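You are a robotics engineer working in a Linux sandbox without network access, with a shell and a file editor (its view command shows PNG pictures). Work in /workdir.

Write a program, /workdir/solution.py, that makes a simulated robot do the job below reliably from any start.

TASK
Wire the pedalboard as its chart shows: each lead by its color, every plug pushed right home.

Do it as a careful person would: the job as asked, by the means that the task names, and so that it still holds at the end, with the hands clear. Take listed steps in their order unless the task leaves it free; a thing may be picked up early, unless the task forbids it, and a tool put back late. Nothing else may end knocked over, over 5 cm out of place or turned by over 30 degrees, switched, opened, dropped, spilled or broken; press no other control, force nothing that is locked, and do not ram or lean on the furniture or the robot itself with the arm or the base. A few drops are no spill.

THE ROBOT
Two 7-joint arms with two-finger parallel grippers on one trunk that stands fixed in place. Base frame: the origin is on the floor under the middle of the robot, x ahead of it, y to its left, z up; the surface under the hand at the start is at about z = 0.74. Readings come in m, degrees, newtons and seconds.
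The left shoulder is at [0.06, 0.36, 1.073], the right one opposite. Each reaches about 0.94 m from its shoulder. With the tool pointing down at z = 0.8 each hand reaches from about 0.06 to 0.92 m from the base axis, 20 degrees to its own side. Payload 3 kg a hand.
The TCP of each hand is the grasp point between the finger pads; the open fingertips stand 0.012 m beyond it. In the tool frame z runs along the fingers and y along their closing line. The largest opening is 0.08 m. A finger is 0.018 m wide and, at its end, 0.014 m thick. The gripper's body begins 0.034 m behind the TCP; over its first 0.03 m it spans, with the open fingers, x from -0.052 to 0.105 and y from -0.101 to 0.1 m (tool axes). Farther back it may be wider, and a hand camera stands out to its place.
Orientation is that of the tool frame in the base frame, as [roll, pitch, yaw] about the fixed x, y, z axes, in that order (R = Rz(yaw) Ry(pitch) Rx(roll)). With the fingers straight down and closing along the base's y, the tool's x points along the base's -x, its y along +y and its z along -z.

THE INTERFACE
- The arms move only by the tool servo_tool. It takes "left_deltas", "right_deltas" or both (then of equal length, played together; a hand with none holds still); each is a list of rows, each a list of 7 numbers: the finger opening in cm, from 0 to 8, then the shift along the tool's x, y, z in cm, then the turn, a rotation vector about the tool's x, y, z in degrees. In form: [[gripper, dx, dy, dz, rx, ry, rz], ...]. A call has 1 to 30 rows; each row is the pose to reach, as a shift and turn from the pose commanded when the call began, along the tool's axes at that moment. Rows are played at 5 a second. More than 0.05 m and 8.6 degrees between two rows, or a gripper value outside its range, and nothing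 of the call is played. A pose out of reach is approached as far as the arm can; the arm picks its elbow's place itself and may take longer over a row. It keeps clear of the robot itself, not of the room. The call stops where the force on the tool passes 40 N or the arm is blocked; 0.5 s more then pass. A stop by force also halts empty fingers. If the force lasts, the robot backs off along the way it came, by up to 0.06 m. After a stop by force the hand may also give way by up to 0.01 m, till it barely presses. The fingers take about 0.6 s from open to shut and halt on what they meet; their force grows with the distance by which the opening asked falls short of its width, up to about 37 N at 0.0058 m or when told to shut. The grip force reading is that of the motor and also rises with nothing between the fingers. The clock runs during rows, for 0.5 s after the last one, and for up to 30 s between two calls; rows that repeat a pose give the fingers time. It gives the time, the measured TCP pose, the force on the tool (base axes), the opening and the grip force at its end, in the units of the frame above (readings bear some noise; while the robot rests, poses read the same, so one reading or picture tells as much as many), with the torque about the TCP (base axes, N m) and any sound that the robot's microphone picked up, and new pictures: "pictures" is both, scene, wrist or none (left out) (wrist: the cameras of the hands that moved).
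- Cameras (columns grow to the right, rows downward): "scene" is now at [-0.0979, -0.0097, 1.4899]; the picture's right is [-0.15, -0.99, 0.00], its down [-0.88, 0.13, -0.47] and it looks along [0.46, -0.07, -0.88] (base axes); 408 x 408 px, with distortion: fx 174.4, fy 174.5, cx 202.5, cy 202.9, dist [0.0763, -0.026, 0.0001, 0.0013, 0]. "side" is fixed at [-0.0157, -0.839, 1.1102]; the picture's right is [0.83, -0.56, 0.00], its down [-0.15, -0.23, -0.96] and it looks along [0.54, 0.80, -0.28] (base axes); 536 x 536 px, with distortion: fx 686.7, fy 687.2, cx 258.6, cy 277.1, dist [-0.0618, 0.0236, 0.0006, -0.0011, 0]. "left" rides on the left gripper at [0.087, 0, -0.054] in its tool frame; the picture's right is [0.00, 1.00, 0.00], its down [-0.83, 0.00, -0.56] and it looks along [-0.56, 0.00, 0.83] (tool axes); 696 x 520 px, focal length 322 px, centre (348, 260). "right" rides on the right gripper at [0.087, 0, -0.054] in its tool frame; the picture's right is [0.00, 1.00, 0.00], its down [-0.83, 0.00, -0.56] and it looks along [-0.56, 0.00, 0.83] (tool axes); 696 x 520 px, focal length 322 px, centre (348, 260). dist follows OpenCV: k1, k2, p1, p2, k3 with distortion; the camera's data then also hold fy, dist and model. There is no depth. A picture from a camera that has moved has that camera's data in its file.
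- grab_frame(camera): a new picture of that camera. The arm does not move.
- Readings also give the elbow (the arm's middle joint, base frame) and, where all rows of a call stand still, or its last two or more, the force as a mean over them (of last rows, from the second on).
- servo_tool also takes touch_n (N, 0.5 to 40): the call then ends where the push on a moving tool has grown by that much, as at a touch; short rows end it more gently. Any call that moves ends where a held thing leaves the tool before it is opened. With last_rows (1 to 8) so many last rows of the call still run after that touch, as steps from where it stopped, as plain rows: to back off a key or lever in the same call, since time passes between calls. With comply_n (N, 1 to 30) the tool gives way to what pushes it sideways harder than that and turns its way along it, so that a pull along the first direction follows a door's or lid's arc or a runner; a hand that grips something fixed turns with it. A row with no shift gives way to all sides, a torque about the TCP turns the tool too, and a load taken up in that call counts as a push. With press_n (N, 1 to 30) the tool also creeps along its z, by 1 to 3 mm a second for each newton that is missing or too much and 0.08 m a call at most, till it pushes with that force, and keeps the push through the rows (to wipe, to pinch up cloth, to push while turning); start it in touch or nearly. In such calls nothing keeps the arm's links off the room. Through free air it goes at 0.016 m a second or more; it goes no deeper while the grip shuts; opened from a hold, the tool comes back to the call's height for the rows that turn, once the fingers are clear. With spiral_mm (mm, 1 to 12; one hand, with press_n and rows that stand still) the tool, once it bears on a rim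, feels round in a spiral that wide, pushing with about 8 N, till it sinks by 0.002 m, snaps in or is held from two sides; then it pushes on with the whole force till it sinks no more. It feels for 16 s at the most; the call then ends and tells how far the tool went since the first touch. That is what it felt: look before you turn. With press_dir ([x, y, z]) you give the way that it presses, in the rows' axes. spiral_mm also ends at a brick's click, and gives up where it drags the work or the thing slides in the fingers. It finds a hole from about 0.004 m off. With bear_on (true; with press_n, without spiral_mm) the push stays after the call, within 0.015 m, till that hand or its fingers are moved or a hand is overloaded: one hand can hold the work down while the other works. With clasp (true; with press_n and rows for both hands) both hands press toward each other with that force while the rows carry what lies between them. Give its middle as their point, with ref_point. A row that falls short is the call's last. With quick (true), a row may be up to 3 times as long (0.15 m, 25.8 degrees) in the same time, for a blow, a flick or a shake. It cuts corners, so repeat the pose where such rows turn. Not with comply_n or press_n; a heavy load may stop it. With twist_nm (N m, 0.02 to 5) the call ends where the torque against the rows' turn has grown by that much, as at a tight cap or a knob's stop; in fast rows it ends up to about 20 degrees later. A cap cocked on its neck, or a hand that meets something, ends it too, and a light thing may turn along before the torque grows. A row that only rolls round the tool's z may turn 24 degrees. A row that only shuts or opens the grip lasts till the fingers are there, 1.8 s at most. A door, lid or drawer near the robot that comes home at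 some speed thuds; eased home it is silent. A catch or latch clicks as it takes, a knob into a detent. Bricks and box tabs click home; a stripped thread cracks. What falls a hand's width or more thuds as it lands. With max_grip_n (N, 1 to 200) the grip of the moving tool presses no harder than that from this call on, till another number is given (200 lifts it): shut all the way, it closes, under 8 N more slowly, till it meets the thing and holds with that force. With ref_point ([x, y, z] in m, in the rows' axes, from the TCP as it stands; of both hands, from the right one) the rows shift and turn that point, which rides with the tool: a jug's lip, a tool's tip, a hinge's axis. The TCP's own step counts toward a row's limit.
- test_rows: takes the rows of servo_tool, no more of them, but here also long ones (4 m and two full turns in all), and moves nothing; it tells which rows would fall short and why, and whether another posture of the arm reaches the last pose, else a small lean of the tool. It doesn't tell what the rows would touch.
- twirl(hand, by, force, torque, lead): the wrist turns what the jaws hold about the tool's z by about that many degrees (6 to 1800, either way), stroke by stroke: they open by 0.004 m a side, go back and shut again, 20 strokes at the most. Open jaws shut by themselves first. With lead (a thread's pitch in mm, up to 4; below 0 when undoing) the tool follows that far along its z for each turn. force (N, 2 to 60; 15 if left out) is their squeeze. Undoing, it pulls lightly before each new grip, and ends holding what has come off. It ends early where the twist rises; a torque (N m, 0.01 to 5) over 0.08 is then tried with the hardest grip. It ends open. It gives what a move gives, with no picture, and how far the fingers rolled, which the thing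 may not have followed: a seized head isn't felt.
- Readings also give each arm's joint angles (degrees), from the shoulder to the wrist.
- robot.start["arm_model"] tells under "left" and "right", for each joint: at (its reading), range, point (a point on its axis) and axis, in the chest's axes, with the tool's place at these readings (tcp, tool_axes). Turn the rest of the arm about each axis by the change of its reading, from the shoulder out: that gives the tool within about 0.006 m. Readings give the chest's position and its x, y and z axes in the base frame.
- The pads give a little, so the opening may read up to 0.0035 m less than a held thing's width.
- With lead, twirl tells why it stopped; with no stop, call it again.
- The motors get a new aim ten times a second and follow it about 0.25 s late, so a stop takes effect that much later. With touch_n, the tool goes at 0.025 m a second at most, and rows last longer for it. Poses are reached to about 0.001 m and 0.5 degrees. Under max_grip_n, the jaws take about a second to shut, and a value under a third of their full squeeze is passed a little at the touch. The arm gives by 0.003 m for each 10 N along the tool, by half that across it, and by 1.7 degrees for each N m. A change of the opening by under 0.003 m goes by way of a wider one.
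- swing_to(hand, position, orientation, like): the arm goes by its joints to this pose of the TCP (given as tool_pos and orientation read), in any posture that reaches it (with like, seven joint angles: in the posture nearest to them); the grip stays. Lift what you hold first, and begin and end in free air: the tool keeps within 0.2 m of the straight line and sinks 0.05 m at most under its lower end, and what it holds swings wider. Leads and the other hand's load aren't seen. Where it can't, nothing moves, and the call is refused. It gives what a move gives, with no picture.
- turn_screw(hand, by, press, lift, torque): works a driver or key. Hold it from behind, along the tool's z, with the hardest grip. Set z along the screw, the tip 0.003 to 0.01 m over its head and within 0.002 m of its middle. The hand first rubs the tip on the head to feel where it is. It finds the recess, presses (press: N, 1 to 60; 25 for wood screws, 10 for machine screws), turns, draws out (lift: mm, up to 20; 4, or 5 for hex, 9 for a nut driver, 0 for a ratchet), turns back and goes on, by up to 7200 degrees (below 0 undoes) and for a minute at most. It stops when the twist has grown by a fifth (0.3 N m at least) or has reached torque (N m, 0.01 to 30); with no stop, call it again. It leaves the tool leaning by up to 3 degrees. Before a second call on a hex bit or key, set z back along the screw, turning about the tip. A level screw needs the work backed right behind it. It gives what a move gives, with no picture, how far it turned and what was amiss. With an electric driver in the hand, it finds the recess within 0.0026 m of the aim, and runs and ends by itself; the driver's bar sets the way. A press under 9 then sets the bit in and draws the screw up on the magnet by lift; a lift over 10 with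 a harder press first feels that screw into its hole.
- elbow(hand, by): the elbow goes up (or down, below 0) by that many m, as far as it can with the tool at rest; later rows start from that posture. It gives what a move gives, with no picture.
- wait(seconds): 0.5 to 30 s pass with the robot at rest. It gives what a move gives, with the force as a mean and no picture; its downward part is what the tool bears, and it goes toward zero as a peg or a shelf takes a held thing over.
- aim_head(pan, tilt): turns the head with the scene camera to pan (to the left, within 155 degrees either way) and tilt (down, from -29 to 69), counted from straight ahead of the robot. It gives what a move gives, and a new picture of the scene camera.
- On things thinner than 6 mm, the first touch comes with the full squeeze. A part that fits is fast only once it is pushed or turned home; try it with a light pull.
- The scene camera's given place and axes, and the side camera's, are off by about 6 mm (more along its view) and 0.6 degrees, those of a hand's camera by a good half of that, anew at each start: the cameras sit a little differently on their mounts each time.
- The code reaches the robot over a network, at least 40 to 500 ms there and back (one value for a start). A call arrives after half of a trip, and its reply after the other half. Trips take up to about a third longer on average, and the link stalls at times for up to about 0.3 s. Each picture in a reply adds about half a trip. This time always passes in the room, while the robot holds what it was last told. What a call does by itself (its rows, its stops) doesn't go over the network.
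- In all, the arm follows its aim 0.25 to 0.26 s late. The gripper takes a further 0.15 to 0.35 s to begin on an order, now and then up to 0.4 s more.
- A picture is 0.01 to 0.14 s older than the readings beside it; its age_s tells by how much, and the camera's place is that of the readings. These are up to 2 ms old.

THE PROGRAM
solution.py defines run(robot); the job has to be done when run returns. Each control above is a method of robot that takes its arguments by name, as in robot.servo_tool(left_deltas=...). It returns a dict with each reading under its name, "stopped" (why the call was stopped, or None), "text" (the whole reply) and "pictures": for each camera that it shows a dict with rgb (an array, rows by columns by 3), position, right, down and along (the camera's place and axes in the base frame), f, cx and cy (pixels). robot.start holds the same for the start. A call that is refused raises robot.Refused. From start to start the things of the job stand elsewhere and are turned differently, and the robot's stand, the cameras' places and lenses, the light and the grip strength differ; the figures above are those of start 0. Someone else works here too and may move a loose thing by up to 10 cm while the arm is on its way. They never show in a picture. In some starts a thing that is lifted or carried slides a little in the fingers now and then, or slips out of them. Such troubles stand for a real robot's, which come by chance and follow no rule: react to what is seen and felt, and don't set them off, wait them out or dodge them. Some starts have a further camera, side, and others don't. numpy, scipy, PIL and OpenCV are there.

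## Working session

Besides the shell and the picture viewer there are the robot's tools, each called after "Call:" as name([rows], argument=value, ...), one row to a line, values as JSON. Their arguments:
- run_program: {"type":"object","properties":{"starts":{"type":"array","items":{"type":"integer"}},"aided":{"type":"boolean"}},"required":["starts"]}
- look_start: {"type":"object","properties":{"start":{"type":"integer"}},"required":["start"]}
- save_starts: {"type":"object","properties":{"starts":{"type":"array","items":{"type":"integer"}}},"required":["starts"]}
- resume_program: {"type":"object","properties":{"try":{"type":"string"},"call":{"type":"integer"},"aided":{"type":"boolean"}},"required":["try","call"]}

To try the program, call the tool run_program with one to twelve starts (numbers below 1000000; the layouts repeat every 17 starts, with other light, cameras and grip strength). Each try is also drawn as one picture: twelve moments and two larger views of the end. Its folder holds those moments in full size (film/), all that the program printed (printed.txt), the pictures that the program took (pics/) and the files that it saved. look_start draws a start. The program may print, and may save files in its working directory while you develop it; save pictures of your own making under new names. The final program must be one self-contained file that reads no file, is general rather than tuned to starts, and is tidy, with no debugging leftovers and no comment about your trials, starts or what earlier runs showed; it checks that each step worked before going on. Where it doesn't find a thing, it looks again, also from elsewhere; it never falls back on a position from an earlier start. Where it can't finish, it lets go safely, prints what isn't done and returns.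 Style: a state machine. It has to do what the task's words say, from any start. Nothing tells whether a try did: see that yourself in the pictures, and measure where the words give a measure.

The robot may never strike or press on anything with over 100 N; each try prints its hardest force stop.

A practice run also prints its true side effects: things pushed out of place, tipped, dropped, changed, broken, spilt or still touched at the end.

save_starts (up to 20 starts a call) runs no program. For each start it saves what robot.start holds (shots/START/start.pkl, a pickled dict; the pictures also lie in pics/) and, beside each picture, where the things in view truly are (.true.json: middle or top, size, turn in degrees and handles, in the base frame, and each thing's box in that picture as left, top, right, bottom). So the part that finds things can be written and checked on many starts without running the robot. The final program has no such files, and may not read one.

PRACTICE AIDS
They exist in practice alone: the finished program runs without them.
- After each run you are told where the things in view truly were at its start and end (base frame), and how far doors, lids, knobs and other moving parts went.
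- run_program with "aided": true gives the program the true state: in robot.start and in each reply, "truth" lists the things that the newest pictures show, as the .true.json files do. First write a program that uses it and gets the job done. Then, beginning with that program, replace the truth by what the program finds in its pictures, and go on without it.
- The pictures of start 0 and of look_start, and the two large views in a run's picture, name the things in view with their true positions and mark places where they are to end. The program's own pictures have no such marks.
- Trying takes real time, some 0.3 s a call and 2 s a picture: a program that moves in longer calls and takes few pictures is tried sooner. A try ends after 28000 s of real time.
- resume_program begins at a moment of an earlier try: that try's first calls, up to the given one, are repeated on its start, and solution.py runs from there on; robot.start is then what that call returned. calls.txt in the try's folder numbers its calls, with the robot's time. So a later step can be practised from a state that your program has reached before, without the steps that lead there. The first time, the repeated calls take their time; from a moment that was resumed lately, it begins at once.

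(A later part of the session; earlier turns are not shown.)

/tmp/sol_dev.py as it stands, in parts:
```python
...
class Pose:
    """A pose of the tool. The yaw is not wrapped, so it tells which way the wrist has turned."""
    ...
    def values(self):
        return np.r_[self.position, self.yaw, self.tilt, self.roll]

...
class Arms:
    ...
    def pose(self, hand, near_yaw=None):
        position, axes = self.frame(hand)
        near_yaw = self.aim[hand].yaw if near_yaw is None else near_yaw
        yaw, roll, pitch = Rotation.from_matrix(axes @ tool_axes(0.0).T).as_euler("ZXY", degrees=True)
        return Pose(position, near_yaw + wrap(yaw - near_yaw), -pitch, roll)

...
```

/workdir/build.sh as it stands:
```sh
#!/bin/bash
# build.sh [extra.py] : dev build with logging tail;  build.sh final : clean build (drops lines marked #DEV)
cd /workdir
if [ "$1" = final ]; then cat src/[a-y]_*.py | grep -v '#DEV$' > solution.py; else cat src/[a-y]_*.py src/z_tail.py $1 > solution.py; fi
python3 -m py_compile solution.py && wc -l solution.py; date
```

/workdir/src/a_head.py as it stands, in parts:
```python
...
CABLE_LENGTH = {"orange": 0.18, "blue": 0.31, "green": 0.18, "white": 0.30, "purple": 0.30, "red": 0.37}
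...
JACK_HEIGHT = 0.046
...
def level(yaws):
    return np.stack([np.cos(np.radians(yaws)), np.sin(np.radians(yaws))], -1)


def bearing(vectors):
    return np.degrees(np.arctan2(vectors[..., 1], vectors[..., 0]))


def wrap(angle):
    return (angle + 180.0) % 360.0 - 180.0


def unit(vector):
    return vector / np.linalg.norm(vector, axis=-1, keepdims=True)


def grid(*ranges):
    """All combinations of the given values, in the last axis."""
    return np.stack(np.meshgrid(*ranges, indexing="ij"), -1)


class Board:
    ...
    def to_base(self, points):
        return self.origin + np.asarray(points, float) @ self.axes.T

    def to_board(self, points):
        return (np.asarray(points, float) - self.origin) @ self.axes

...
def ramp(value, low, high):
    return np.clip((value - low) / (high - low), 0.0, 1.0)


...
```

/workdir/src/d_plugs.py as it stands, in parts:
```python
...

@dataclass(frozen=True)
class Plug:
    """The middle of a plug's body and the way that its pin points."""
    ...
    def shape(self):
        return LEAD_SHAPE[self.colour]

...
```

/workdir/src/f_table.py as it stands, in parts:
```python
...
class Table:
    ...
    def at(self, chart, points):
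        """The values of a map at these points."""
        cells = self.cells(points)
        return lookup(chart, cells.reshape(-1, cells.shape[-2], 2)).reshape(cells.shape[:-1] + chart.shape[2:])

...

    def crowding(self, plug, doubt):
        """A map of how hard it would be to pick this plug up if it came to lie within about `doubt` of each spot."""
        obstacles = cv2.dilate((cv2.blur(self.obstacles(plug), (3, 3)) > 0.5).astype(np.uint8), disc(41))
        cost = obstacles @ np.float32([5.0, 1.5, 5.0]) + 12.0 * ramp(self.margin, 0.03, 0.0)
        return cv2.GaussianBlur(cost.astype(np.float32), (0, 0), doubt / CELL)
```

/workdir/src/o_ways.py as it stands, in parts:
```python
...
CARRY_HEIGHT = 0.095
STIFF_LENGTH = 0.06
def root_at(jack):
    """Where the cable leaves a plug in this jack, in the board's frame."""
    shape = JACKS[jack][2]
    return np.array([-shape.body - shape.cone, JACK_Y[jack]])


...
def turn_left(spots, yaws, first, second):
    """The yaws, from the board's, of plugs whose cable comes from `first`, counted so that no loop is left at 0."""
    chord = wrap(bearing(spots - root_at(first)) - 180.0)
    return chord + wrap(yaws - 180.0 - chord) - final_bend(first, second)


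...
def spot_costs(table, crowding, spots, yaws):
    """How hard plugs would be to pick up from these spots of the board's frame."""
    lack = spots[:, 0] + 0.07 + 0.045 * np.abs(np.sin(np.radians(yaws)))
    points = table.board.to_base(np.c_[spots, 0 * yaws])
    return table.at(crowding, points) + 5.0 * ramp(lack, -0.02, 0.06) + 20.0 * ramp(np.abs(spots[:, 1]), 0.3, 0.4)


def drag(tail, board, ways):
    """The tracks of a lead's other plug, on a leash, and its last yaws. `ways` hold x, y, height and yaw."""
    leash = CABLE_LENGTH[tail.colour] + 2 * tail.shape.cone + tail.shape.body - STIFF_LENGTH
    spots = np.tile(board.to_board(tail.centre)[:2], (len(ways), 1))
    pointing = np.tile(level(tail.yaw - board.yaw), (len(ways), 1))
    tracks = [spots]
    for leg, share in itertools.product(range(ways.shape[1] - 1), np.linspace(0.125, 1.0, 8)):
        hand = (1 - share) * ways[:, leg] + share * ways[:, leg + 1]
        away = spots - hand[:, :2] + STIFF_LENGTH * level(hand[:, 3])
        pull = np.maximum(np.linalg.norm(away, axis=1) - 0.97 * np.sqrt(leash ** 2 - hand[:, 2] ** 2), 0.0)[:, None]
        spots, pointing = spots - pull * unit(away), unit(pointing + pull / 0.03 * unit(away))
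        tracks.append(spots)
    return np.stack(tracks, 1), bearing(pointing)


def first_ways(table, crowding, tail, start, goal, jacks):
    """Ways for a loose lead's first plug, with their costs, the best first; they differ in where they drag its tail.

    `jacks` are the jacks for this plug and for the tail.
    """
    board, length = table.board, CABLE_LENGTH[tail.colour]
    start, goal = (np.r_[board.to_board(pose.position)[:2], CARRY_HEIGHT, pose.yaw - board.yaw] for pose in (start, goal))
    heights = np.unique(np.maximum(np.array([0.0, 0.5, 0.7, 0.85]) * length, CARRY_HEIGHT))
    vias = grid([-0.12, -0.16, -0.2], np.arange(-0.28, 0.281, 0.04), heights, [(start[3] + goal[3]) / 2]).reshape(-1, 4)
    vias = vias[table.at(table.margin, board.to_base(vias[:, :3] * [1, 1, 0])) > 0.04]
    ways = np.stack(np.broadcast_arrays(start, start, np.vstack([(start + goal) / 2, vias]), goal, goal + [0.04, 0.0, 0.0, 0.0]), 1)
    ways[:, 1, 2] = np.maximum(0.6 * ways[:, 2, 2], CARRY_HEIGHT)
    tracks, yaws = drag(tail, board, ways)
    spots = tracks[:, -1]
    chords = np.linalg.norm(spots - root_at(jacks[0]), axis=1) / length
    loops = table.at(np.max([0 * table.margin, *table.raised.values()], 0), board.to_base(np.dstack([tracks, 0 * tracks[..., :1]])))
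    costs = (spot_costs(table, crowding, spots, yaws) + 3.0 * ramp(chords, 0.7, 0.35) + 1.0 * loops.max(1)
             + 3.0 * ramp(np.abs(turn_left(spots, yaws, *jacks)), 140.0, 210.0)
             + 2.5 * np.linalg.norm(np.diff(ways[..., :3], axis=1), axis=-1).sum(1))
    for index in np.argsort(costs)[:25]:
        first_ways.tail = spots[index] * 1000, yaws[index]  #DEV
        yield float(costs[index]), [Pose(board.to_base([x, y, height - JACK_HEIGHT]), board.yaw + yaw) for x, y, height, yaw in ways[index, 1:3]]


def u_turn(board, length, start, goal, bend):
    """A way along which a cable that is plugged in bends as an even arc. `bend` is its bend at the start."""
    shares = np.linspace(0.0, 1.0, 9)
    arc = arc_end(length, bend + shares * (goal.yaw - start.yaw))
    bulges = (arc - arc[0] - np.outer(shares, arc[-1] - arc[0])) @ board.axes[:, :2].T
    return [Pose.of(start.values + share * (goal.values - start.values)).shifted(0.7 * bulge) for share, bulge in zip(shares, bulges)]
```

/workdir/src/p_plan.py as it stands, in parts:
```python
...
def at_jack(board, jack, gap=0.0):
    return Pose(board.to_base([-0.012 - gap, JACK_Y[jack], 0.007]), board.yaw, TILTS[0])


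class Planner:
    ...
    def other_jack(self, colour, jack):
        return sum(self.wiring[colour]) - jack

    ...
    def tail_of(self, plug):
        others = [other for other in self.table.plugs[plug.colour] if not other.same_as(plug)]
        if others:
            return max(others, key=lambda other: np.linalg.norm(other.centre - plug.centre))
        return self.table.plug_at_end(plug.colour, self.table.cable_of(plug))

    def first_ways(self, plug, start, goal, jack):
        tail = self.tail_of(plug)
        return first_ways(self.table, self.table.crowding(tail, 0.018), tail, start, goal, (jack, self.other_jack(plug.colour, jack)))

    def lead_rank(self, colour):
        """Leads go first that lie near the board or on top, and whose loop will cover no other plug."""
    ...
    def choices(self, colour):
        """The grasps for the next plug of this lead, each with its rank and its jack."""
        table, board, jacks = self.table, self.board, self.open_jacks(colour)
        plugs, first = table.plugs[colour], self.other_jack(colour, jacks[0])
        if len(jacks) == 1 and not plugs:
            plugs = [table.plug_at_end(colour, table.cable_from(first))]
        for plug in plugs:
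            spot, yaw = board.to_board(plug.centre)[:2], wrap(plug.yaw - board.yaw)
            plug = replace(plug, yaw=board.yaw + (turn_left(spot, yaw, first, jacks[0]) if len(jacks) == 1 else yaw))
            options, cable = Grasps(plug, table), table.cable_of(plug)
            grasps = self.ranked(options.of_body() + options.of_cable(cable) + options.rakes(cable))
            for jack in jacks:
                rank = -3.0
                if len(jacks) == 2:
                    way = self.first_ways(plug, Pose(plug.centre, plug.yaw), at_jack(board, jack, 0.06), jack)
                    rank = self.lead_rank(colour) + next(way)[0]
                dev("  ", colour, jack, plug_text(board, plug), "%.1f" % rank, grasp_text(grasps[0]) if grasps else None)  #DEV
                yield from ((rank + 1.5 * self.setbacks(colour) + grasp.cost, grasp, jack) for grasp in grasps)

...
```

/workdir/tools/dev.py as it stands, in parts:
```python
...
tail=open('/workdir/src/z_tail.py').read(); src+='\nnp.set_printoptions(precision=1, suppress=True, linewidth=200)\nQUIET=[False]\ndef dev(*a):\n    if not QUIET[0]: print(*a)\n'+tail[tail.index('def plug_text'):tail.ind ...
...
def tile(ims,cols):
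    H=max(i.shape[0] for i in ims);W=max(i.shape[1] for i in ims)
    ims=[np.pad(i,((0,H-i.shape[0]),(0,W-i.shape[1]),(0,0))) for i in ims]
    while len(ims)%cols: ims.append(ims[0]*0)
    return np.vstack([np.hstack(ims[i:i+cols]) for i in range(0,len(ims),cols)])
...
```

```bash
        """The poses through which the held plug goes from start to goal."""
        colour, board = errand.plug.colour, self.board
        first = self.other_jack(colour, errand.jack)
        if first in self.table.plugged:
            bend = final_bend(first, errand.jack) + start.yaw - errand.lap - board.yaw
            return u_turn(board, CABLE_LENGTH[colour], start, goal, bend)
        for _, vias in self.first_ways(errand.plug, start, goal, errand.jack) if to_jack else ():
            if self.chains[errand.hand].strain(vias) < 1.0:
                dev("   via", board.to_board(vias[1].position) * 1000 + [0, 0, 46], "tail", *first_ways.tail)  #DEV
                return [*(replace(via, tilt=start.tilt) for via in vias), goal]
        return [goal]

    def resting_place(self, errand, here):
        """A pose that lays the held plug on a clear spot from which it can go to its jack; None if there is none."""
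        plug, board, ahead = errand.plug, self.board, errand.hold[0]
        first = self.other_jack(plug.colour, errand.jack)
        poses = grid(np.arange(-0.25, -0.085, 0.01), np.arange(-0.3, 0.301, 0.015), np.arange(-150.0, 151.0, 20.0)).reshape(-1, 3)
        spots, yaws = poses[:, :2], poses[:, 2]
        fingers = spots - ahead * level(yaws)
        costs = (spot_costs(self.table, self.table.crowding(plug, 0.005), spots, yaws) + 0.012 * np.maximum(np.abs(yaws) - 70, 0)
                 + 6.0 * np.linalg.norm(fingers - board.to_board(here.position)[:2], axis=1)
                 + (0.005 + 0.2 * abs(ahead)) * np.abs(yaws + board.yaw + errand.lap - here.yaw))
        for grasp in [errand.grasp, *self.failures]:
            costs += 2.0 * ramp(np.linalg.norm(spots - board.to_board(grasp.plug.centre)[:2], axis=1), 0.03, 0.01)
        if first in self.table.plugged:
            length = CABLE_LENGTH[plug.colour] + plug.shape.cone + plug.shape.body / 2
            costs += 15.0 * np.linalg.norm(spots - root_at(first) - arc_end(length, final_bend(first, errand.jack) + yaws), axis=1)
            costs += 100.0 * (np.linalg.norm(fingers - root_at(first), axis=1) > 0.88 * (length - ahead))
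        for index in np.argsort(costs)[:150:2]:
            again = Pose(board.to_base([*spots[index], 0.014 - JACK_HEIGHT]), board.yaw + yaws[index], TILTS[0])
            place = replace(again.at(board.to_base([*fingers[index], 0.0])), yaw=again.yaw + errand.lap, tilt=here.tilt)
            place = place.at_height(errand.origin.position[2])
            if (clearance(board, self.table.plugged, place, 0.04) > 0.012 and self.chains[errand.hand].strain([place]) < 1.0
                    and any(chain.strain([again, at_jack(board, errand.jack)]) < 0.9 for chain in self.chains.values())):
                dev("   place", spots[index] * 1000, yaws[index], "%.1f" % costs[index])  #DEV
                return place
        return None
E
cat > src/q_job.py <<'E'


# ---------------------------------------------------------------- the job

MOST_SURVEYS = 48
NOTHING_HELD = 0.0005
LINE_UP_GAP = 0.03
AIM_HIGH = 0.0007
INSIDE = 0.0032
STANDS_OUT = 0.0025

# Poses over the board: x, y (for the left hand), z, yaw and tilt.
CALIBRATION_VIEWS = ((-0.07, 0.12, 0.14, 0, 24), (-0.06, 0.10, 0.06, -40, 6), (-0.06, 0.06, 0.06, 40, 6),
                     (-0.04, 0.10, 0.06, 0, -14), (-0.06, 0.10, 0.045, 0, 4))
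CHART_VIEWS = ((-0.02, 0.0, 0.33, 0, 28), (0.02, 0.03, 0.27, 0, 38), (-0.02, 0.06, 0.22, 0, 44))
LOOKOUTS = ((-0.085, 0.18, 0.2, 0, -22), (-0.06, 0.14, 0.26, 0, -12), (-0.13, 0.25, 0.16, 0, -26))


class Job:
    """The state machine. Each state is a method that returns the next one, or None at the end."""

    def __init__(self, robot):
        self.arms = Arms(robot)
        self.board = None
        self.jack_z = {}
        self.wiring = {}
        self.plugged = {}
        self.doubts = collections.Counter()
        self.planner = None
        self.errand = None
        self.failures = []
        self.idle = 0
        self.visits = collections.Counter()

    def run(self):
        state = self.find_board
        while state:
            self.visits[state.__name__] += 1
            dev("== %s t=%.0f" % (state.__name__, self.arms.reading["time"]))  #DEV
            state = state()

    # ------------------------------------------------------------ getting about

    def over_board(self, hand, x, y, z, yaw, tilt):
        return Pose(self.board.to_base([x, y * SIDE[hand], z]), self.board.yaw + yaw * SIDE[hand], tilt)

    def travel(self, hand, goal):
        """Rises straight up, if need be, and goes through free air to the goal."""
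        aim = self.arms.aim[hand]
        if np.abs(aim.values - goal.values).max() < 0.004:
            return True
        if aim.position[2] < TRAVEL_Z - 0.005:
            self.arms.move(hand, aim.at_height(TRAVEL_Z), touch_n=10.0)
        return self.arms.swing(hand, goal)

    def park(self, hand):
        return self.travel(hand, Pose(np.array([0.40, 0.70 * SIDE[hand], 1.04]), 0.0))

    def look_with_both(self, goals):
        """Takes the hands to their goals, the one first that is farther on the other's side, and gives their views."""
        arms = self.arms
        for hand in sorted(HANDS, key=lambda hand: arms.aim[hand].position[1] * SIDE[hand]):
            self.travel(hand, goals[hand])
        arms.opening = {hand: 0.08 for hand in HANDS}
        arms.move_both({hand: [arms.aim[hand]] for hand in HANDS}, look=True)
        return [arms.view(hand) for hand in HANDS]

    def shades(self, view):
        return Shades(view, self.board, dict(self.plugged))

    # ------------------------------------------------------------ the board and its chart

    def find_board(self):
        attempt = self.visits["find_board"] - 1
        if attempt >= 6:
            return self.finish
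        x, z = ((0.45, 1.04), (0.38, 1.1), (0.52, 1.0))[attempt % 3]
        views = self.look_with_both({hand: Pose(np.array([x, 0.02 + 0.19 * SIDE[hand], z]), 0.0, 8.0) for hand in HANDS})
        for view in views if not self.wiring else ():
            set_white(view)
        rough = locate_pedals(views)
        if rough is None:
            return self.find_board
        self.board, score = max((match_row(view, rough) for view in views), key=lambda match: match[1])
        dev("   row %.1f" % score)  #DEV
        return self.survey if self.wiring else self.calibrate

    def calibrate(self):
        """Finds how each hand's camera sits on its mount, and the board's exact pose, from the empty jacks."""
        arms = self.arms
        for hand in HANDS:
            self.park(OTHER[hand])
            views = []
            for place in CALIBRATION_VIEWS:
                arms.move(hand, self.over_board(hand, *place), look=True)
                views.append(arms.view(hand))
            for reach in (0.012, 0.003):
                sightings = [(view, spot_jacks(view, self.board, reach)) for view in views]
                if sum(len(found) for _, found in sightings) < 12:
                    return self.find_board
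                self.board, miss = adjust(sightings, self.board, arms.cameras[hand])
            dev(hand, "%.2f" % miss, sum(len(found) for _, found in sightings), self.board.origin * 1000, self.board.yaw, arms.cameras[hand].error[:3] * 1000)  #DEV
            if miss > 0.8:
                return self.find_board
            self.jack_z[hand] = self.board.origin[2]
        return self.study_chart

    def study_chart(self):
        for hand, place in itertools.product(HANDS[::-1], CHART_VIEWS):
            self.park(OTHER[hand])
            self.travel(hand, self.over_board(hand, *place))
            self.arms.move(hand, look=True)
            self.wiring = read_chart(self.arms.view(hand)) or {}
            if self.wiring:
                return self.survey
        return self.finish

    def follow_board(self, views, reach):
        """Corrects the board's pose by the empty jacks in these views. False if none shows."""
        sightings = [(view, spot_jacks(view, self.board, reach, self.plugged)) for view in views]
        if not any(found for _, found in sightings):
            return False
        board, miss = adjust(sightings, self.board)
        dev("   jacks", [[i for i, _ in found] for _, found in sightings], "%.2f" % miss, (board.origin - self.board.origin) * 1000, "%.2f" % (board.yaw - self.board.yaw))  #DEV
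        if miss < 1.5:
            self.board = Board(*board.origin[:2], self.board.origin[2], board.yaw)
        return miss < 1.5

    # ------------------------------------------------------------ choosing the next errand

    def survey(self):
        """Looks the table over from both sides and checks what is plugged in."""
        if self.visits["survey"] > MOST_SURVEYS or self.idle > 2 * len(LOOKOUTS):
            return self.finish
        views = self.look_with_both({hand: self.over_board(hand, *LOOKOUTS[self.idle % len(LOOKOUTS)]) for hand in HANDS})
        if not self.follow_board(views, 0.008) and not self.idle:
            self.idle += len(LOOKOUTS)
            return self.find_board
        for view in views:
            for jack, _ in spot_jacks(view, self.board, 0.0025):
                self.plugged.pop(jack, None)
        pictures = [self.shades(view) for view in views]
        self.errand = self.loose_seat(pictures)
        if not self.errand and len(self.plugged) == 2 * len(self.wiring):
            return self.finish
        if not self.errand:
            self.planner = Planner(Table(pictures), self.wiring, self.arms.chains, self.failures)
            self.errand = self.planner.next_errand()
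        self.idle = 0 if self.errand else self.idle + 1
        return self.approach if self.errand else self.survey

    def loose_seat(self, pictures):
        """An errand to press home a plug that stands out of its jack or was not heard to snap in."""
        outs = {jack: stands_out(pictures, jack) for jack in self.plugged}
        dev("   seats", {jack: None if out is None else round(1000 * out, 1) for jack, out in outs.items()})  #DEV
        for jack, out in outs.items():
            if self.doubts[jack] == 1 or (out or 0.0) > STANDS_OUT:
                board, shape = self.board, JACKS[jack][2]
                plug = Plug(self.plugged[jack], board.to_base([-shape.body / 2 - (out or 0.0), JACK_Y[jack], 0.0]), board.yaw)
                point = plug.along(-0.003)
                grasp = Grasp("seated", plug, point, grasp_pose(board, point, board.yaw, TILTS[0]), 2 * shape.radius + 0.005, 0.003)
                return Errand(min(HANDS, key=lambda hand: self.arms.chains[hand].strain([grasp.pose])), grasp, jack, True)
        return None

    def failed(self):
        self.failures.append(self.errand.grasp)
        return self.withdraw

    # ------------------------------------------------------------ picking a plug up

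    def approach(self):
        hand, grasp = self.errand.hand, self.errand.grasp
        dev("  >>", hand, grasp.plug.colour, self.errand.jack, self.errand.direct, plug_text(self.board, grasp.plug), grasp_text(grasp))  #DEV
        self.board = Board(*self.board.origin[:2], self.jack_z[hand], self.board.yaw)
        if not (self.park(OTHER[hand]) and self.travel(hand, top_view(grasp))):
            return self.failed
        return {"body": self.measure_plug, "seated": self.take}.get(grasp.kind, self.measure_cable)

    def hover(self, pose, **options):
        aim = self.arms.aim[self.errand.hand]
        return self.arms.move(self.errand.hand, pose.at_height(max(aim.position[2], HOVER_Z)), pose.at_height(HOVER_Z), **options)

    def measure_plug(self):
        """Finds the plug's pose from two close views, and the grasp that suits it."""
        arms, errand, planner = self.arms, self.errand, self.planner
        hand, plug = errand.hand, errand.plug
        arms.move(hand, look=True)
        top = self.shades(arms.view(hand))
        seen = {colour: top.plugs(colour) if known else [] for colour, known in planner.table.plugs.items()}
        near = [found for found in seen[plug.colour] if found.same_as(plug)]
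        if not near:
            return self.failed
        found = max(near, key=lambda found: found.score)
        if not self.hover(errand.grasp.pose.shifted(found.centre - plug.centre), look=True):
            return self.failed
        close = self.shades(arms.view(hand))
        rough = [replace(found, centre=found.centre + UP * z, yaw=plug.yaw + wrap(found.yaw - plug.yaw)) for z in np.arange(0.0, 0.04, 0.003)]
        plug = max(rough, key=lambda trial: close.plug_scores(trial.colour, trial.centre[None], trial.axis[None])[0])
        plug = triangulate(plug, [top, close], np.array([0.003, 0.003, 0.003, 6.0, 8.0]))
        table = Table([top, close])
        table.plugs = {colour: merge_plugs([found for found in seen[colour] if found.score > 0.7] + known)
                       for colour, known in planner.table.plugs.items()}
        options = [grasp for grasp in planner.ranked(Grasps(plug, table).of_body())
                   if grasp.cost < errand.grasp.cost + 2.5 + 2.0 * planner.setbacks(plug.colour)
                   and abs(grasp.pose.yaw - errand.grasp.pose.yaw) < 45]
        grasp = next((grasp for grasp in options if arms.chains[hand].strain([grasp.pose]) < 1.1), None)
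        dev("   fit", plug_text(self.board, plug), grasp and grasp_text(grasp))  #DEV
        if plug.score < 0.5 or not grasp:
            return self.failed
        errand.grasp = grasp
        return self.take

    def measure_cable(self):
        """Checks from above that the cable still lies where it is to be taken."""
        errand, grasp = self.errand, self.errand.grasp
        self.arms.move(errand.hand, look=True)
        table = Table([self.shades(self.arms.view(errand.hand))])
        shifts = grid(*[np.arange(-0.006, 0.0061, 0.0005)] * 2, [0.0]).reshape(-1, 3)
        shares = table.at(cv2.GaussianBlur(table.lying[grasp.plug.colour], (0, 0), 1.5), grasp.point + shifts)
        best = (shares - 40 * np.linalg.norm(shifts, axis=1)).argmax()
        dev("   cable %.2f" % shares[best], shifts[best] * 1000)  #DEV
        if shares[best] < 0.3:
            return self.failed
        if grasp.kind == "cable":
            errand.grasp = replace(grasp, pose=grasp.pose.shifted(shifts[best]))
        return self.take

    def take(self):
        """Lowers the fingers round the lead and shuts them."""
        arms, errand = self.arms, self.errand
        hand, grasp, plug = errand.hand, errand.grasp, errand.plug
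        arms.opening[hand] = grasp.opening
        if not (self.hover(grasp.pose) and arms.settle(hand, grasp.pose.shifted(0.022 * UP), 0.0007, step=0.01, touch_n=6.0)):
            return self.failed
        arms.move(hand, arms.aim[hand].shifted(-0.022 * UP), step=0.003, rest=1, touch_n=4.0)
        dev("   down", bool(arms.reading["stopped"]), (arms.frame(hand)[0] - grasp.pose.position) * 1000, arms.force(hand))  #DEV
        if arms.pose(hand).position[2] - grasp.pose.position[2] > 0.0065:
            return self.failed
        if grasp.kind == "rake":
            return self.rake
        arms.move(hand, opening=0.0, rest=4)
        errand.origin = arms.pose(hand)
        depth = (grasp.point - errand.origin.position) @ errand.origin.axes[:, 2]
        errand.hold = np.array([grasp.behind + 0.005 * (grasp.skew / 60) ** 2, 0.0, depth, plug.pitch - errand.origin.tilt])
        dev("   shut %.1f" % (1000 * arms.width(hand)), errand.hold * [1000, 1000, 1000, 1], arms.force(hand))  #DEV
        if grasp.kind == "seated":
            return self.push_home if self.holds_body() else self.release
        if grasp.kind == "body" and NOTHING_HELD < arms.width(hand) < 0.0075:
            errand.hold[0] = plug.shape.body / 2 + plug.shape.cone
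        elif not (self.holds_body() if grasp.kind == "body" else NOTHING_HELD < arms.width(hand) < 0.005):
            return self.put_back
        return self.lift

    def holds_body(self):
        return abs(self.arms.width(self.errand.hand) - (2 * self.errand.plug.shape.radius - 0.0011)) < 0.0015

    def rake(self):
        """Draws a lead that lies too near the board away from it."""
        arms, hand = self.arms, self.errand.hand
        arms.move(hand, arms.aim[hand].shifted(-0.07 * self.board.axes[:, 0]), step=0.01, touch_n=8.0)
        arms.move(hand, arms.aim[hand].shifted(0.012 * self.board.axes[:, 0] + 0.004 * UP), step=0.01, touch_n=8.0)
        return self.failed if arms.reading["stopped"] else self.withdraw

    def held_plug(self, pose):
        """Where the plug in the fingers is when the tool has this pose."""
        centre, axis = (pose.axes @ vector for vector in hold_frame(self.errand.hold))
        return replace(self.errand.plug, centre=pose.position + centre, yaw=bearing(axis), pitch=np.degrees(np.arcsin(axis[2])))

    def lift(self):
        """Draws the pin out from under the board, if it is there, lifts the plug and looks at how it is held."""
        arms, errand = self.arms, self.errand
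        hand = errand.hand
        x, y, _ = self.board.to_board(self.held_plug(arms.aim[hand]).tip)
        overhang = 0.052 if any(abs(y - JACK_Y[jack]) < 0.016 for jack in self.plugged) else 0.016
        if self.holds_body() and x > -overhang:
            arms.move(hand, arms.aim[hand].shifted(0.001 * UP - (x + overhang) * self.board.axes[:, 0]), step=0.005, touch_n=6.0)
            errand.origin = arms.pose(hand)
        lifted = arms.move(hand, arms.aim[hand].at_height(CARRY_Z), step=0.01, touch_n=6.0, look=True)
        view = arms.view(hand)
        dev("   lifted", lifted, "%.1f over %.2f" % (1000 * arms.width(hand), over_pads(view, errand.plug.colour)), arms.force(hand))  #DEV
        if arms.width(hand) < NOTHING_HELD:
            return self.failed
        if not lifted or over_pads(view, errand.plug.colour) > 0.25:
            return self.put_back
        return self.carry if self.fit_to_insert(view) and errand.direct else self.lay_down

    def fit_to_insert(self, view):
        """Measures how the plug sits in the fingers. True if it can be pushed home like that."""
        errand = self.errand
        if not self.holds_body():
            return False
        hold, agreed = measure_hold(view, errand.plug.colour, errand.hold)
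        dev("   hold", hold * [1000, 1000, 1000, 1], "%.2f" % agreed)  #DEV
        if agreed < 0.5:
            return False
        errand.hold = hold
        home = self.before_jack(-errand.plug.shape.pin)
        return (hold[0] < errand.plug.shape.body / 2 and hold[2] < 0.0115 and -30.0 < hold[3] < 6.0
                and clearance(self.board, set(self.plugged) - {errand.jack}, home, self.arms.width(errand.hand)) > 0.0008)

    # ------------------------------------------------------------ putting it down again

    def convey(self, goal, to_jack=False):
        """Carries the plug to above the goal. False if it snags or slips out."""
        arms, hand = self.arms, self.errand.hand
        start = arms.aim[hand].at_height(CARRY_Z)
        way = self.planner.way(self.errand, start, goal.at_height(CARRY_Z), to_jack)
        arrived = arms.move(hand, start, *way, step=0.02, swing=7.0, touch_n=8.0)
        dev("   conveyed", arrived, "%.1f" % (1000 * arms.width(hand)), arms.force(hand))  #DEV
        return arrived and arms.width(hand) > NOTHING_HELD

    def lay_down(self):
        """Lays the plug on a spot from which it is easier to take."""
        place = self.planner.resting_place(self.errand, self.arms.aim[self.errand.hand])
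        if place is None or not self.convey(place):
            return self.put_back
        self.set_down(place)
        return self.withdraw

    def put_back(self):
        arms, errand = self.arms, self.errand
        if arms.width(errand.hand) > NOTHING_HELD and arms.aim[errand.hand].position[2] > errand.origin.position[2] + 0.003:
            arms.move(errand.hand, errand.origin.at_height(arms.aim[errand.hand].position[2]), step=0.02, swing=7.0, touch_n=8.0)
            self.set_down(arms.aim[errand.hand].at_height(errand.origin.position[2]))
        else:
            arms.move(errand.hand, opening=errand.grasp.opening, rest=3)
        return self.failed

    def set_down(self, place):
        arms, hand = self.arms, self.errand.hand
        arms.move(hand, place.shifted(0.001 * UP), step=0.005, touch_n=3.0)
        arms.move(hand, opening=arms.width(hand) + 0.012, rest=3)

    def withdraw(self):
        """Raises the empty hand, and sheds any cable that hangs on a finger."""
        arms, hand = self.arms, self.errand.hand
        for twist, aside in ((0.0, 0.0), (50.0, 0.0), (-50.0, 0.04), (-50.0, -0.08), (50.0, 0.04), (0.0, 0.0)):
            if arms.aim[hand].position[2] > TRAVEL_Z - 0.005 and arms.width(hand) > 0.07:
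                break
            risen = arms.move(hand, arms.aim[hand].at_height(TRAVEL_Z), step=0.01, touch_n=4.0, look=True)
            over = over_pads(arms.view(hand))
            dev("   risen", risen, "over %.2f" % over)  #DEV
            if risen and over < (0.25 if arms.width(hand) < 0.04 else 0.55):
                break
            slack = arms.aim[hand].shifted(-0.035 * UP if risen else -0.012 * UP)
            high = clearance(self.board, self.plugged, slack, 0.08) > 0.003
            arms.move(hand, slack, opening=0.08 if high else arms.opening[hand] + 0.003, step=0.01, touch_n=4.0, rest=3)
            arms.move(hand, replace(slack, yaw=slack.yaw + twist).shifted(aside * slack.axes[:, 1]), step=0.01, touch_n=4.0)
        return self.survey

    # ------------------------------------------------------------ plugging it in

    def before_jack(self, gap):
        """The tool's pose that has the pin in line with its jack, its tip this far before the pedal."""
        target = self.board.to_base([-gap, JACK_Y[self.errand.jack], AIM_HIGH])
        pose = Pose(target, self.board.yaw, -self.errand.hold[3])
        return pose.shifted(target - self.held_plug(pose).tip)

    def depth(self):
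        return self.board.to_board(self.held_plug(self.arms.pose(self.errand.hand)).tip)[0]

    def carry(self):
        return self.line_up if self.convey(self.before_jack(LINE_UP_GAP), True) else self.put_back

    def line_up(self):
        """Brings the pin before its jack and measures both once more."""
        arms, hand = self.arms, self.errand.hand
        arrived = arms.move(hand, self.before_jack(LINE_UP_GAP), step=0.01, touch_n=8.0, look=True)
        view = arms.view(hand)
        if arms.width(hand) < NOTHING_HELD:
            return self.failed
        self.follow_board([view], 0.004)
        return self.enter if arrived and self.errand.misses < 3 and self.fit_to_insert(view) else self.give_up_jack

    def give_up_jack(self):
        arms, errand = self.arms, self.errand
        self.failures.append(errand.grasp)
        arms.move(errand.hand, arms.aim[errand.hand].at_height(CARRY_Z), step=0.01, touch_n=8.0)
        return self.lay_down

    def push(self, depth, force, step):
        arms, hand = self.arms, self.errand.hand
        arms.move(hand, arms.aim[hand].shifted((depth - self.depth()) * self.board.axes[:, 0]), step=step, rest=2, touch_n=force)
        dev("   push", force, (self.board.to_board(self.held_plug(arms.pose(hand)).tip) - [0, JACK_Y[self.errand.jack], 0]) * 1000, arms.force(hand) @ self.board.axes, arms.heard, bool(arms.reading["stopped"]))  #DEV

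    def enter(self):
        """Puts the pin into the jack, feeling round for it if it meets the rim."""
        arms, errand = self.arms, self.errand
        hand, normal = errand.hand, self.board.axes[:, 0]
        if arms.settle(hand, self.before_jack(0.005), 0.0003, step=0.01, touch_n=6.0):
            self.push(max(0.006, errand.plug.shape.pin - 0.011), 8.0, 0.002)
            if arms.reading["stopped"] and self.depth() < 0.008 or self.depth() < INSIDE:
                arms.move(hand, rest=3, press_n=8.0, spiral_mm=5, press_dir=(arms.aim[hand].axes.T @ normal).tolist())
                arms.aim[hand] = arms.pose(hand)
                dev("   spiral %.1f" % (1000 * self.depth()), arms.force(hand) @ self.board.axes, arms.heard)  #DEV
            if self.depth() > INSIDE:
                return self.push_home
        errand.misses += 1
        arms.move(hand, arms.aim[hand].shifted(-(self.depth() + 0.012) * normal), step=0.005)
        return self.line_up

    def push_home(self):
        """Pushes till the plug snaps in, gently first."""
        arms, errand = self.arms, self.errand
        for force in (14.0, 26.0):
            if "snap" in arms.heard:
                break
            self.push(errand.plug.shape.pin + 0.005, force, 0.0012)
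        self.plugged[errand.jack] = errand.plug.colour
        self.doubts[errand.jack] = 0 if "snap" in arms.heard else self.doubts[errand.jack] + 1
        arms.relax(errand.hand)
        return self.release

    def release(self):
        self.arms.move(self.errand.hand, opening=2 * self.errand.plug.shape.radius + 0.004, rest=3)
        return self.withdraw

    # ------------------------------------------------------------ the end

    def finish(self):
        for hand in HANDS:
            self.park(hand)
        missing = ["%s plug into %s" % (colour, JACKS[jack][0])
                   for colour, jacks in self.wiring.items() for jack in jacks if jack not in self.plugged]
        if not self.wiring:
            print("Not done: nothing is wired, since the board or its chart could not be made out.")
        elif missing:
            print("Not done: " + ", ".join(missing) + ".")
        else:
            print("The pedalboard is wired as its chart shows.")
        return None


def run(robot):
    Job(robot).run()
E
python3 - <<'E'
p='/workdir/src/z_tail.py'; s=open(p).read()
s=s.replace("f.f_code.co_name == 'shades'","f.f_code.co_name in ('shades', 'look_with_both')")
s=s.replace("held=None if e.held is None else tuple(e.held))","hold=None if e.hold is None else tuple(e.hold), grasp=(e.grasp.kind, *e.grasp.pose.values, e.grasp.opening))")
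i=s.index('def plug_text'); j=s.index('_move_both = ')
s=s[:i]+'''def plug_text(board, p):
    c = board.to_board(p.centre) * 1000
    return '(d%.0f y%.0f h%.0f yaw%.0f p%.0f s%.2f)' % (-c[0], c[1], 1000 * (p.centre[2] - TABLE_Z), p.yaw - board.yaw, p.pitch, p.score)
def grasp_text(g):
    return '[%s skew%.0f tilt%.0f open%.0f behind%.0f z%.0f cost%.1f]' % (g.kind, g.skew, g.pose.tilt, 1000 * g.opening, 1000 * g.behind, 1000 * (g.pose.position[2] - TABLE_Z), g.cost)
'''+s[j:]
s=s.replace("j.boards = {h: j.board for h in HANDS}","j.jack_z = {h: j.board.origin[2] for h in HANDS}")
open(p,'w').write(s)
p='/workdir/tools/dev.py'; s=open(p).read()
s=s.replace("open('/tmp/sol_dev.py','w').write(src)","tail=open('/workdir/src/z_tail.py').read(); src+='\\nnp.set_printoptions(precision=1, suppress=True, linewidth=200)\\nQUIET=[False]\\ndef dev(*a):\\n    if not QUIET[0]: print(*a)\\n'+tail[tail.index('def plug_text'):tail.index('_move_both = ')]\nopen('/tmp/sol_dev.py','w').write(src)")
open(p,'w').write(s)
E
cat > tools/plan.py <<'E'
"""plan.py RUN t [t ...]: plans offline from the survey at that time and draws the maps"""
import sys; sys.path.insert(0,'/workdir/tools')
from dev import *
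from maps import ortho
def load(run,t):
    cams,V=run_views(run); S=[v for v in V if v.tag=='survey']; t=min(S,key=lambda v:abs(v.time-t)).time
    views=[v for v in S if v.time==t]; ex=views[0].extra; board=Board(*ex['board'])
    model=pickle.load(open(sorted(glob.glob(f'/workdir/runs/{run}*'))[0]+'/model.pkl','rb'))
    chains={h:Chain(model[h],np.array([0,0,1.0731]),np.eye(3)) for h in HANDS}
    return views,ex,board,chains
def draw(table,views,errand=None,step=0.0014):
    im=np.ascontiguousarray(ortho(views,table.board,step))
    P=lambda p:(lambda q:(int((0.38-q[1])/step),int((0.03-q[0])/step)))(table.board.to_board(p))
    pts=table.board.to_base(grid(np.arange(0.03,-0.30,-step),np.arange(0.38,-0.40,-step),[0.])[:,:,0])
    m=table.at(table.margin,pts); im[np.abs(m)<0.001]=(255,0,255)
    if table.raised:
        r=table.at(np.max(list(table.raised.values()),0),pts)>0.5; im[r]=im[r]//2+np.uint8([120,120,0])
    for p in itertools.chain(*table.plugs.values()):
        cv2.line(im,P(p.root),P(p.tip),(0,255,255),1)
        for q in table.cable_of(p)[::2]: cv2.circle(im,P(q),0,(0,0,0),-1)
    if errand:
        g=errand.grasp
        for s in (-1,1):
            c=[g.pose.position+turn('z',g.pose.yaw)@[x,s*(g.opening/2+y),0] for x,y in((-.009,0),(.009,0),(.009,.014),(-.009,.014))]
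            cv2.polylines(im,[np.array([P(q) for q in c])],True,(255,0,0),1)
    return im
if __name__=='__main__':
    ims=[]
    for a in sys.argv[1:]:
        run,t=a.split(':'); views,ex,board,chains=load(run,float(t)); t0=time.time()
        QUIET[0]=len(sys.argv)>3
        table=Table([Shades(v,board,ex['plugged']) for v in views]); t1=time.time()
        pl=Planner(table,ex['wiring'],chains,[]); t2=time.time(); e=pl.next_errand(); t3=time.time(); QUIET[0]=False
        print(a,'%.1f %.1f %.1f'%(t1-t0,t2-t1,t3-t2),e and (e.hand,e.plug.colour,e.jack,e.direct,plug_text(board,e.plug),grasp_text(e.grasp)))
        if e:
            e.hold=np.array([e.grasp.behind,0,0.007,-4]); e.origin=e.grasp.pose
            if e.direct: pl.way(e,e.grasp.pose.at_height(CARRY_Z),at_jack(board,e.jack,0.06).at_height(CARRY_Z),True)
            else: pl.resting_place(e,e.grasp.pose)
        im=draw(table,views,e); cv2.putText(im,a,(4,im.shape[0]-6),0,0.5,(255,255,0),2); ims.append(im)
    save('a',tile(ims,min(3,len(ims))))
E
python3 tools/plan.py 011_start0:49
```

```text
   orange 1 (d268 y223 h5 yaw97 p0 s1.00) 15.8 [body skew0 tilt4 open27 behind2 z13 cost0.0]
   orange 2 (d268 y223 h5 yaw97 p0 s1.00) 17.4 [body skew0 tilt4 open27 behind2 z13 cost0.0]
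   orange 1 (d241 y-8 h5 yaw-86 p0 s1.00) 15.7 [body skew0 tilt4 open18 behind2 z13 cost2.7]
   orange 2 (d241 y-8 h5 yaw-86 p0 s1.00) 15.0 [body skew0 tilt4 open18 behind2 z13 cost2.7]
   blue 4 (d201 y208 h5 yaw97 p0 s1.00) 12.8 [body skew0 tilt4 open27 behind2 z13 cost0.0]
   blue 8 (d201 y208 h5 yaw97 p0 s1.00) 16.5 [body skew0 tilt4 open27 behind2 z13 cost0.0]
   blue 4 (d168 y-151 h5 yaw-86 p0 s1.00) 16.9 [body skew0 tilt4 open27 behind2 z13 cost0.0]
   blue 8 (d168 y-151 h5 yaw-86 p0 s1.00) 13.6 [body skew0 tilt4 open27 behind2 z13 cost0.0]
   green 10 (d34 y-83 h5 yaw-79 p0 s1.00) 8.1 [body skew-64 tilt24 open71 behind-3 z15 cost3.4]
   green 11 (d34 y-83 h5 yaw-79 p0 s1.00) 5.3 [body skew-64 tilt24 open71 behind-3 z15 cost3.4]
   green 10 (d66 y148 h5 yaw95 p0 s0.96) 7.6 [body skew58 tilt24 open62 behind-2 z15 cost3.0]
   green 11 (d66 y148 h5 yaw95 p0 s0.96) 4.9 [body skew58 tilt24 open62 behind-2 z15 cost3.0]
   white 3 (d223 y132 h5 yaw94 p0 s1.00) 13.3 [body skew0 tilt4 open19 behind2 z13 cost0.6]
   white 7 (d223 y132 h5 yaw94 p0 s1.00) 16.2 [body skew0 tilt4 open19 behind2 z13 cost0.6]
   white 3 (d207 y-214 h5 yaw-89 p0 s0.95) 16.1 [body skew0 tilt4 open25 behind2 z13 cost0.0]
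   white 7 (d207 y-214 h5 yaw-89 p0 s0.95) 13.9 [body skew0 tilt4 open25 behind2 z13 cost0.0]
   purple 5 (d51 y74 h5 yaw90 p0 s1.00) 8.2 [rake skew0 tilt24 open0 behind39 z15 cost4.5]
   purple 9 (d51 y74 h5 yaw90 p0 s1.00) 11.0 [rake skew0 tilt24 open0 behind39 z15 cost4.5]
   purple 5 (d69 y-269 h5 yaw-93 p0 s0.88) 9.2 [body skew-64 tilt14 open62 behind-3 z15 cost3.4]
   purple 9 (d69 y-269 h5 yaw-93 p0 s0.88) 7.5 [body skew-64 tilt14 open62 behind-3 z15 cost3.4]
   red 6 (d169 y122 h5 yaw98 p0 s1.00) 10.2 [body skew0 tilt4 open16 behind6 z13 cost1.7]
   red 12 (d169 y122 h5 yaw98 p0 s1.00) 13.7 [body skew0 tilt4 open16 behind6 z13 cost1.7]
   red 6 (d107 y-292 h5 yaw-82 p0 s0.96) 13.5 [body skew0 tilt4 open25 behind2 z13 cost0.0]
   red 12 (d107 y-292 h5 yaw-82 p0 s0.96) 9.3 [body skew0 tilt4 open25 behind2 z13 cost0.0]
011_start0:49 1.0 1.6 6.8 ('right', 'green', 11, np.True_, '(d66 y148 h5 yaw95 p0 s0.96)', '[body skew58 tilt24 open62 behind-2 z15 cost3.0]')
   via [-120. -120.  126.] tail [-95.  -55.4] 7.548260207036528
```

```bash
cd /workdir; python3 - <<'E'
p='/workdir/src/o_ways.py'; s=open(p).read()
i=s.index('def drag('); j=s.index('def u_turn(')
s=s[:i]+'''def drag(tail, board, ways):
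    """Follows a lead's other plug on its leash; `ways` hold x, y, height and yaw of the carried one.

    Gives the tail's tracks, its last yaws, and the least share of the leash that was drawn out.
    """
    leash = CABLE_LENGTH[tail.colour] + 2 * tail.shape.cone + tail.shape.body - STIFF_LENGTH
    spots = np.tile(board.to_board(tail.centre)[:2], (len(ways), 1))
    pointing = np.tile(level(tail.yaw - board.yaw), (len(ways), 1))
    tracks, drawn = [spots], np.ones(len(ways))
    for leg, share in itertools.product(range(ways.shape[1] - 1), np.linspace(0.125, 1.0, 8)):
        hand = (1 - share) * ways[:, leg] + share * ways[:, leg + 1]
        away = spots - hand[:, :2] + STIFF_LENGTH * level(hand[:, 3])
        distance = np.linalg.norm(away, axis=1)
        pull = np.maximum(distance - 0.97 * np.sqrt(leash ** 2 - hand[:, 2] ** 2), 0.0)[:, None]
        spots, pointing = spots - pull * unit(away), unit(pointing + pull / 0.03 * unit(away))
        drawn = np.minimum(drawn, np.hypot(distance, hand[:, 2]) / leash)
        tracks.append(spots)
    return np.stack(tracks, 1), bearing(pointing), drawn


def first_ways(table, tail, start, goal, jacks):
    """Ways for a loose lead's first plug, with their costs, the best first; they differ in where they drag its tail.

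    `jacks` are the jacks for this plug and for the tail.
    """
    board, length = table.board, CABLE_LENGTH[tail.colour]
    start, goal = (np.r_[board.to_board(pose.position)[:2], CARRY_HEIGHT, pose.yaw - board.yaw] for pose in (start, goal))
    heights = np.unique(np.maximum(np.array([0.0, 0.5, 0.7, 0.85]) * length, CARRY_HEIGHT))
    vias = grid([-0.12, -0.16, -0.2], np.arange(-0.28, 0.281, 0.04), heights, [(start[3] + goal[3]) / 2]).reshape(-1, 4)
    vias = vias[table.at(table.margin, board.to_base(vias[:, :3] * [1, 1, 0])) > 0.04]
    home = goal + [0.045, 0.0, JACK_HEIGHT - CARRY_HEIGHT, 0.0]
    ways = np.stack(np.broadcast_arrays(start, start, np.vstack([(start + goal) / 2, vias]), goal, home), 1)
    ways[:, 1, 2] = np.maximum(0.6 * ways[:, 2, 2], CARRY_HEIGHT)
    tracks, yaws, drawn = drag(tail, board, ways)
    spots = tracks[:, -1]
    loops = table.at(np.max([0 * table.margin, *table.raised.values()], 0), board.to_base(np.dstack([tracks, 0 * tracks[..., :1]])))
    costs = (spot_costs(table, table.crowding(tail, 0.018), spots, yaws) + 4.0 * ramp(drawn, 0.75, 0.3) + 1.0 * loops.max(1)
             + 3.0 * ramp(np.abs(turn_left(spots, yaws, *jacks)), 140.0, 210.0)
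             + 3.0 * ramp(np.abs(wrap(yaws - bearing(spots - root_at(jacks[0])))), 60.0, 130.0)
             + 2.5 * np.linalg.norm(np.diff(ways[..., :3], axis=1), axis=-1).sum(1))
    for index in np.argsort(costs)[:25]:
        first_ways.tail = spots[index] * 1000, round(yaws[index]), "%.2f" % drawn[index]  #DEV
        yield float(costs[index]), [Pose(board.to_base([x, y, height - JACK_HEIGHT]), board.yaw + yaw) for x, y, height, yaw in ways[index, 1:3]]


'''+s[j:]
open(p,'w').write(s)
p='/workdir/src/p_plan.py'; s=open(p).read()
s=s.replace('''        tail = self.tail_of(plug)
        return first_ways(self.table, self.table.crowding(tail, 0.018), tail, start, goal, (jack, self.other_jack(plug.colour, jack)))''','''        return first_ways(self.table, self.tail_of(plug), start, goal, (jack, self.other_jack(plug.colour, jack)))''')
s=s.replace('''        for plug in plugs:
            spot, yaw''','''        lead_rank = self.lead_rank(colour) if len(jacks) == 2 and plugs else -3.0
        for plug in plugs:
            spot, yaw''')
s=s.replace('''                rank = -3.0
                if len(jacks) == 2:
                    way = self.first_ways(plug, Pose(plug.centre, plug.yaw), at_jack(board, jack, 0.06), jack)
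                    rank = self.lead_rank(colour) + next(way)[0]
''','''                rank = lead_rank
                if len(jacks) == 2:
                    rank += next(self.first_ways(plug, Pose(plug.centre, plug.yaw), at_jack(board, jack, 0.06), jack))[0]
''')
open(p,'w').write(s)
p='/workdir/src/d_plugs.py'; s=open(p).read()
s=s.replace('''@dataclass(frozen=True)
class Plug:''','''@dataclass(frozen=True, eq=False)
class Plug:''')
open(p,'w').write(s)
p='/workdir/src/f_table.py'; s=open(p).read()
s=s.replace('''    def crowding(self''','''    @functools.lru_cache(maxsize=1)
    def crowding(self''')
open(p,'w').write(s)
E
python3 tools/plan.py 011_start0:49 011_start3:57 011_start4:48 011_start7:53 011_start10:51 011_start11:47 011_start4:190 011_start7:433 011_start7:499
```

```text
011_start0:49 1.2 1.8 4.6 ('right', 'green', 11, np.True_, '(d34 y-83 h5 yaw-79 p0 s1.00)', '[body skew-64 tilt24 open71 behind-3 z15 cost3.4]')
   via [-120. -120.  153.] tail [-131.1  -50.5] 66 0.89
011_start3:57 0.9 1.6 5.2 ('left', 'green', 11, np.True_, '(d66 y305 h6 yaw87 p0 s0.81)', '[body skew-12 tilt4 open32 behind2 z14 cost0.5]')
   via [-200.    0.  153.] tail [-171.8  -56.2] 91 0.75
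011_start4:48 1.0 1.1 5.3 ('right', 'red', 12, np.True_, '(d103 y-136 h6 yaw-96 p0 s1.00)', '[body skew34 tilt4 open39 behind1 z14 cost1.4]')
011_start7:53 0.6 0.9 4.1 ('left', 'blue', 8, np.True_, '(d142 y-169 h6 yaw-83 p0 s0.99)', '[body skew0 tilt4 open27 behind2 z14 cost0.0]')
   via [-107.1 -126.8   95. ] tail [-175.4  173.6] 96 0.91
011_start10:51 0.6 0.8 4.3 ('left', 'green', 11, np.True_, '(d59 y199 h6 yaw85 p0 s0.90)', '[body skew64 tilt14 open71 behind-3 z15 cost2.9]')
   via [-120.  -80.  153.] tail [-134.3  -50.5] 62 0.76
011_start11:47 0.7 0.7 3.4 ('right', 'green', 11, np.True_, '(d123 y224 h6 yaw93 p0 s0.87)', '[body skew0 tilt4 open27 behind2 z14 cost0.0]')
   via [-200.   -0.  153.] tail [-161.5  -53.6] 67 0.82
011_start4:190 0.9 1.0 4.2 ('left', 'green', 11, False, '(d203 y-35 h6 yaw-228 p0 s0.97)', '[body skew0 tilt4 open27 behind2 z17 cost1.5]')
   place [-180. -270.] -90.0 2.6
011_start7:433 1.3 1.0 3.7 ('left', 'green', 11, np.True_, '(d199 y-55 h6 yaw-255 p0 s0.99)', '[body skew-24 tilt4 open38 behind1 z17 cost2.5]')
011_start7:499 1.3 0.9 3.5 ('left', 'green', 11, np.True_, '(d199 y-55 h6 yaw-255 p0 s0.99)', '[body skew-24 tilt4 open38 behind1 z17 cost2.5]')
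```

View /workdir/view/a.png

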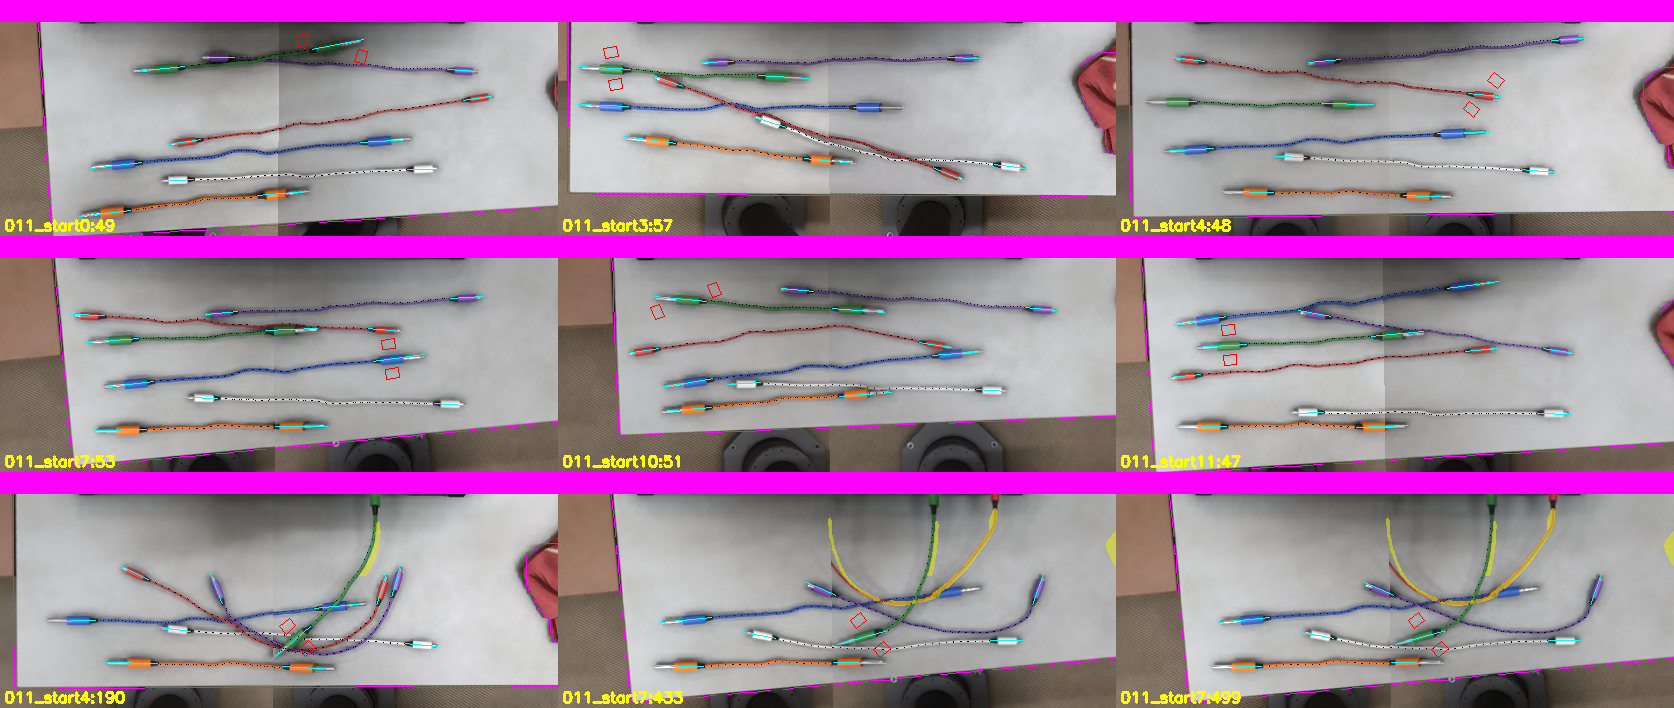

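```bash
cd /workdir; echo "MOST_SURVEYS = 4" > /tmp/exp.py; ./build.sh /tmp/exp.py
```

```text
1887 solution.py
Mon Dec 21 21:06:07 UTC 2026
```

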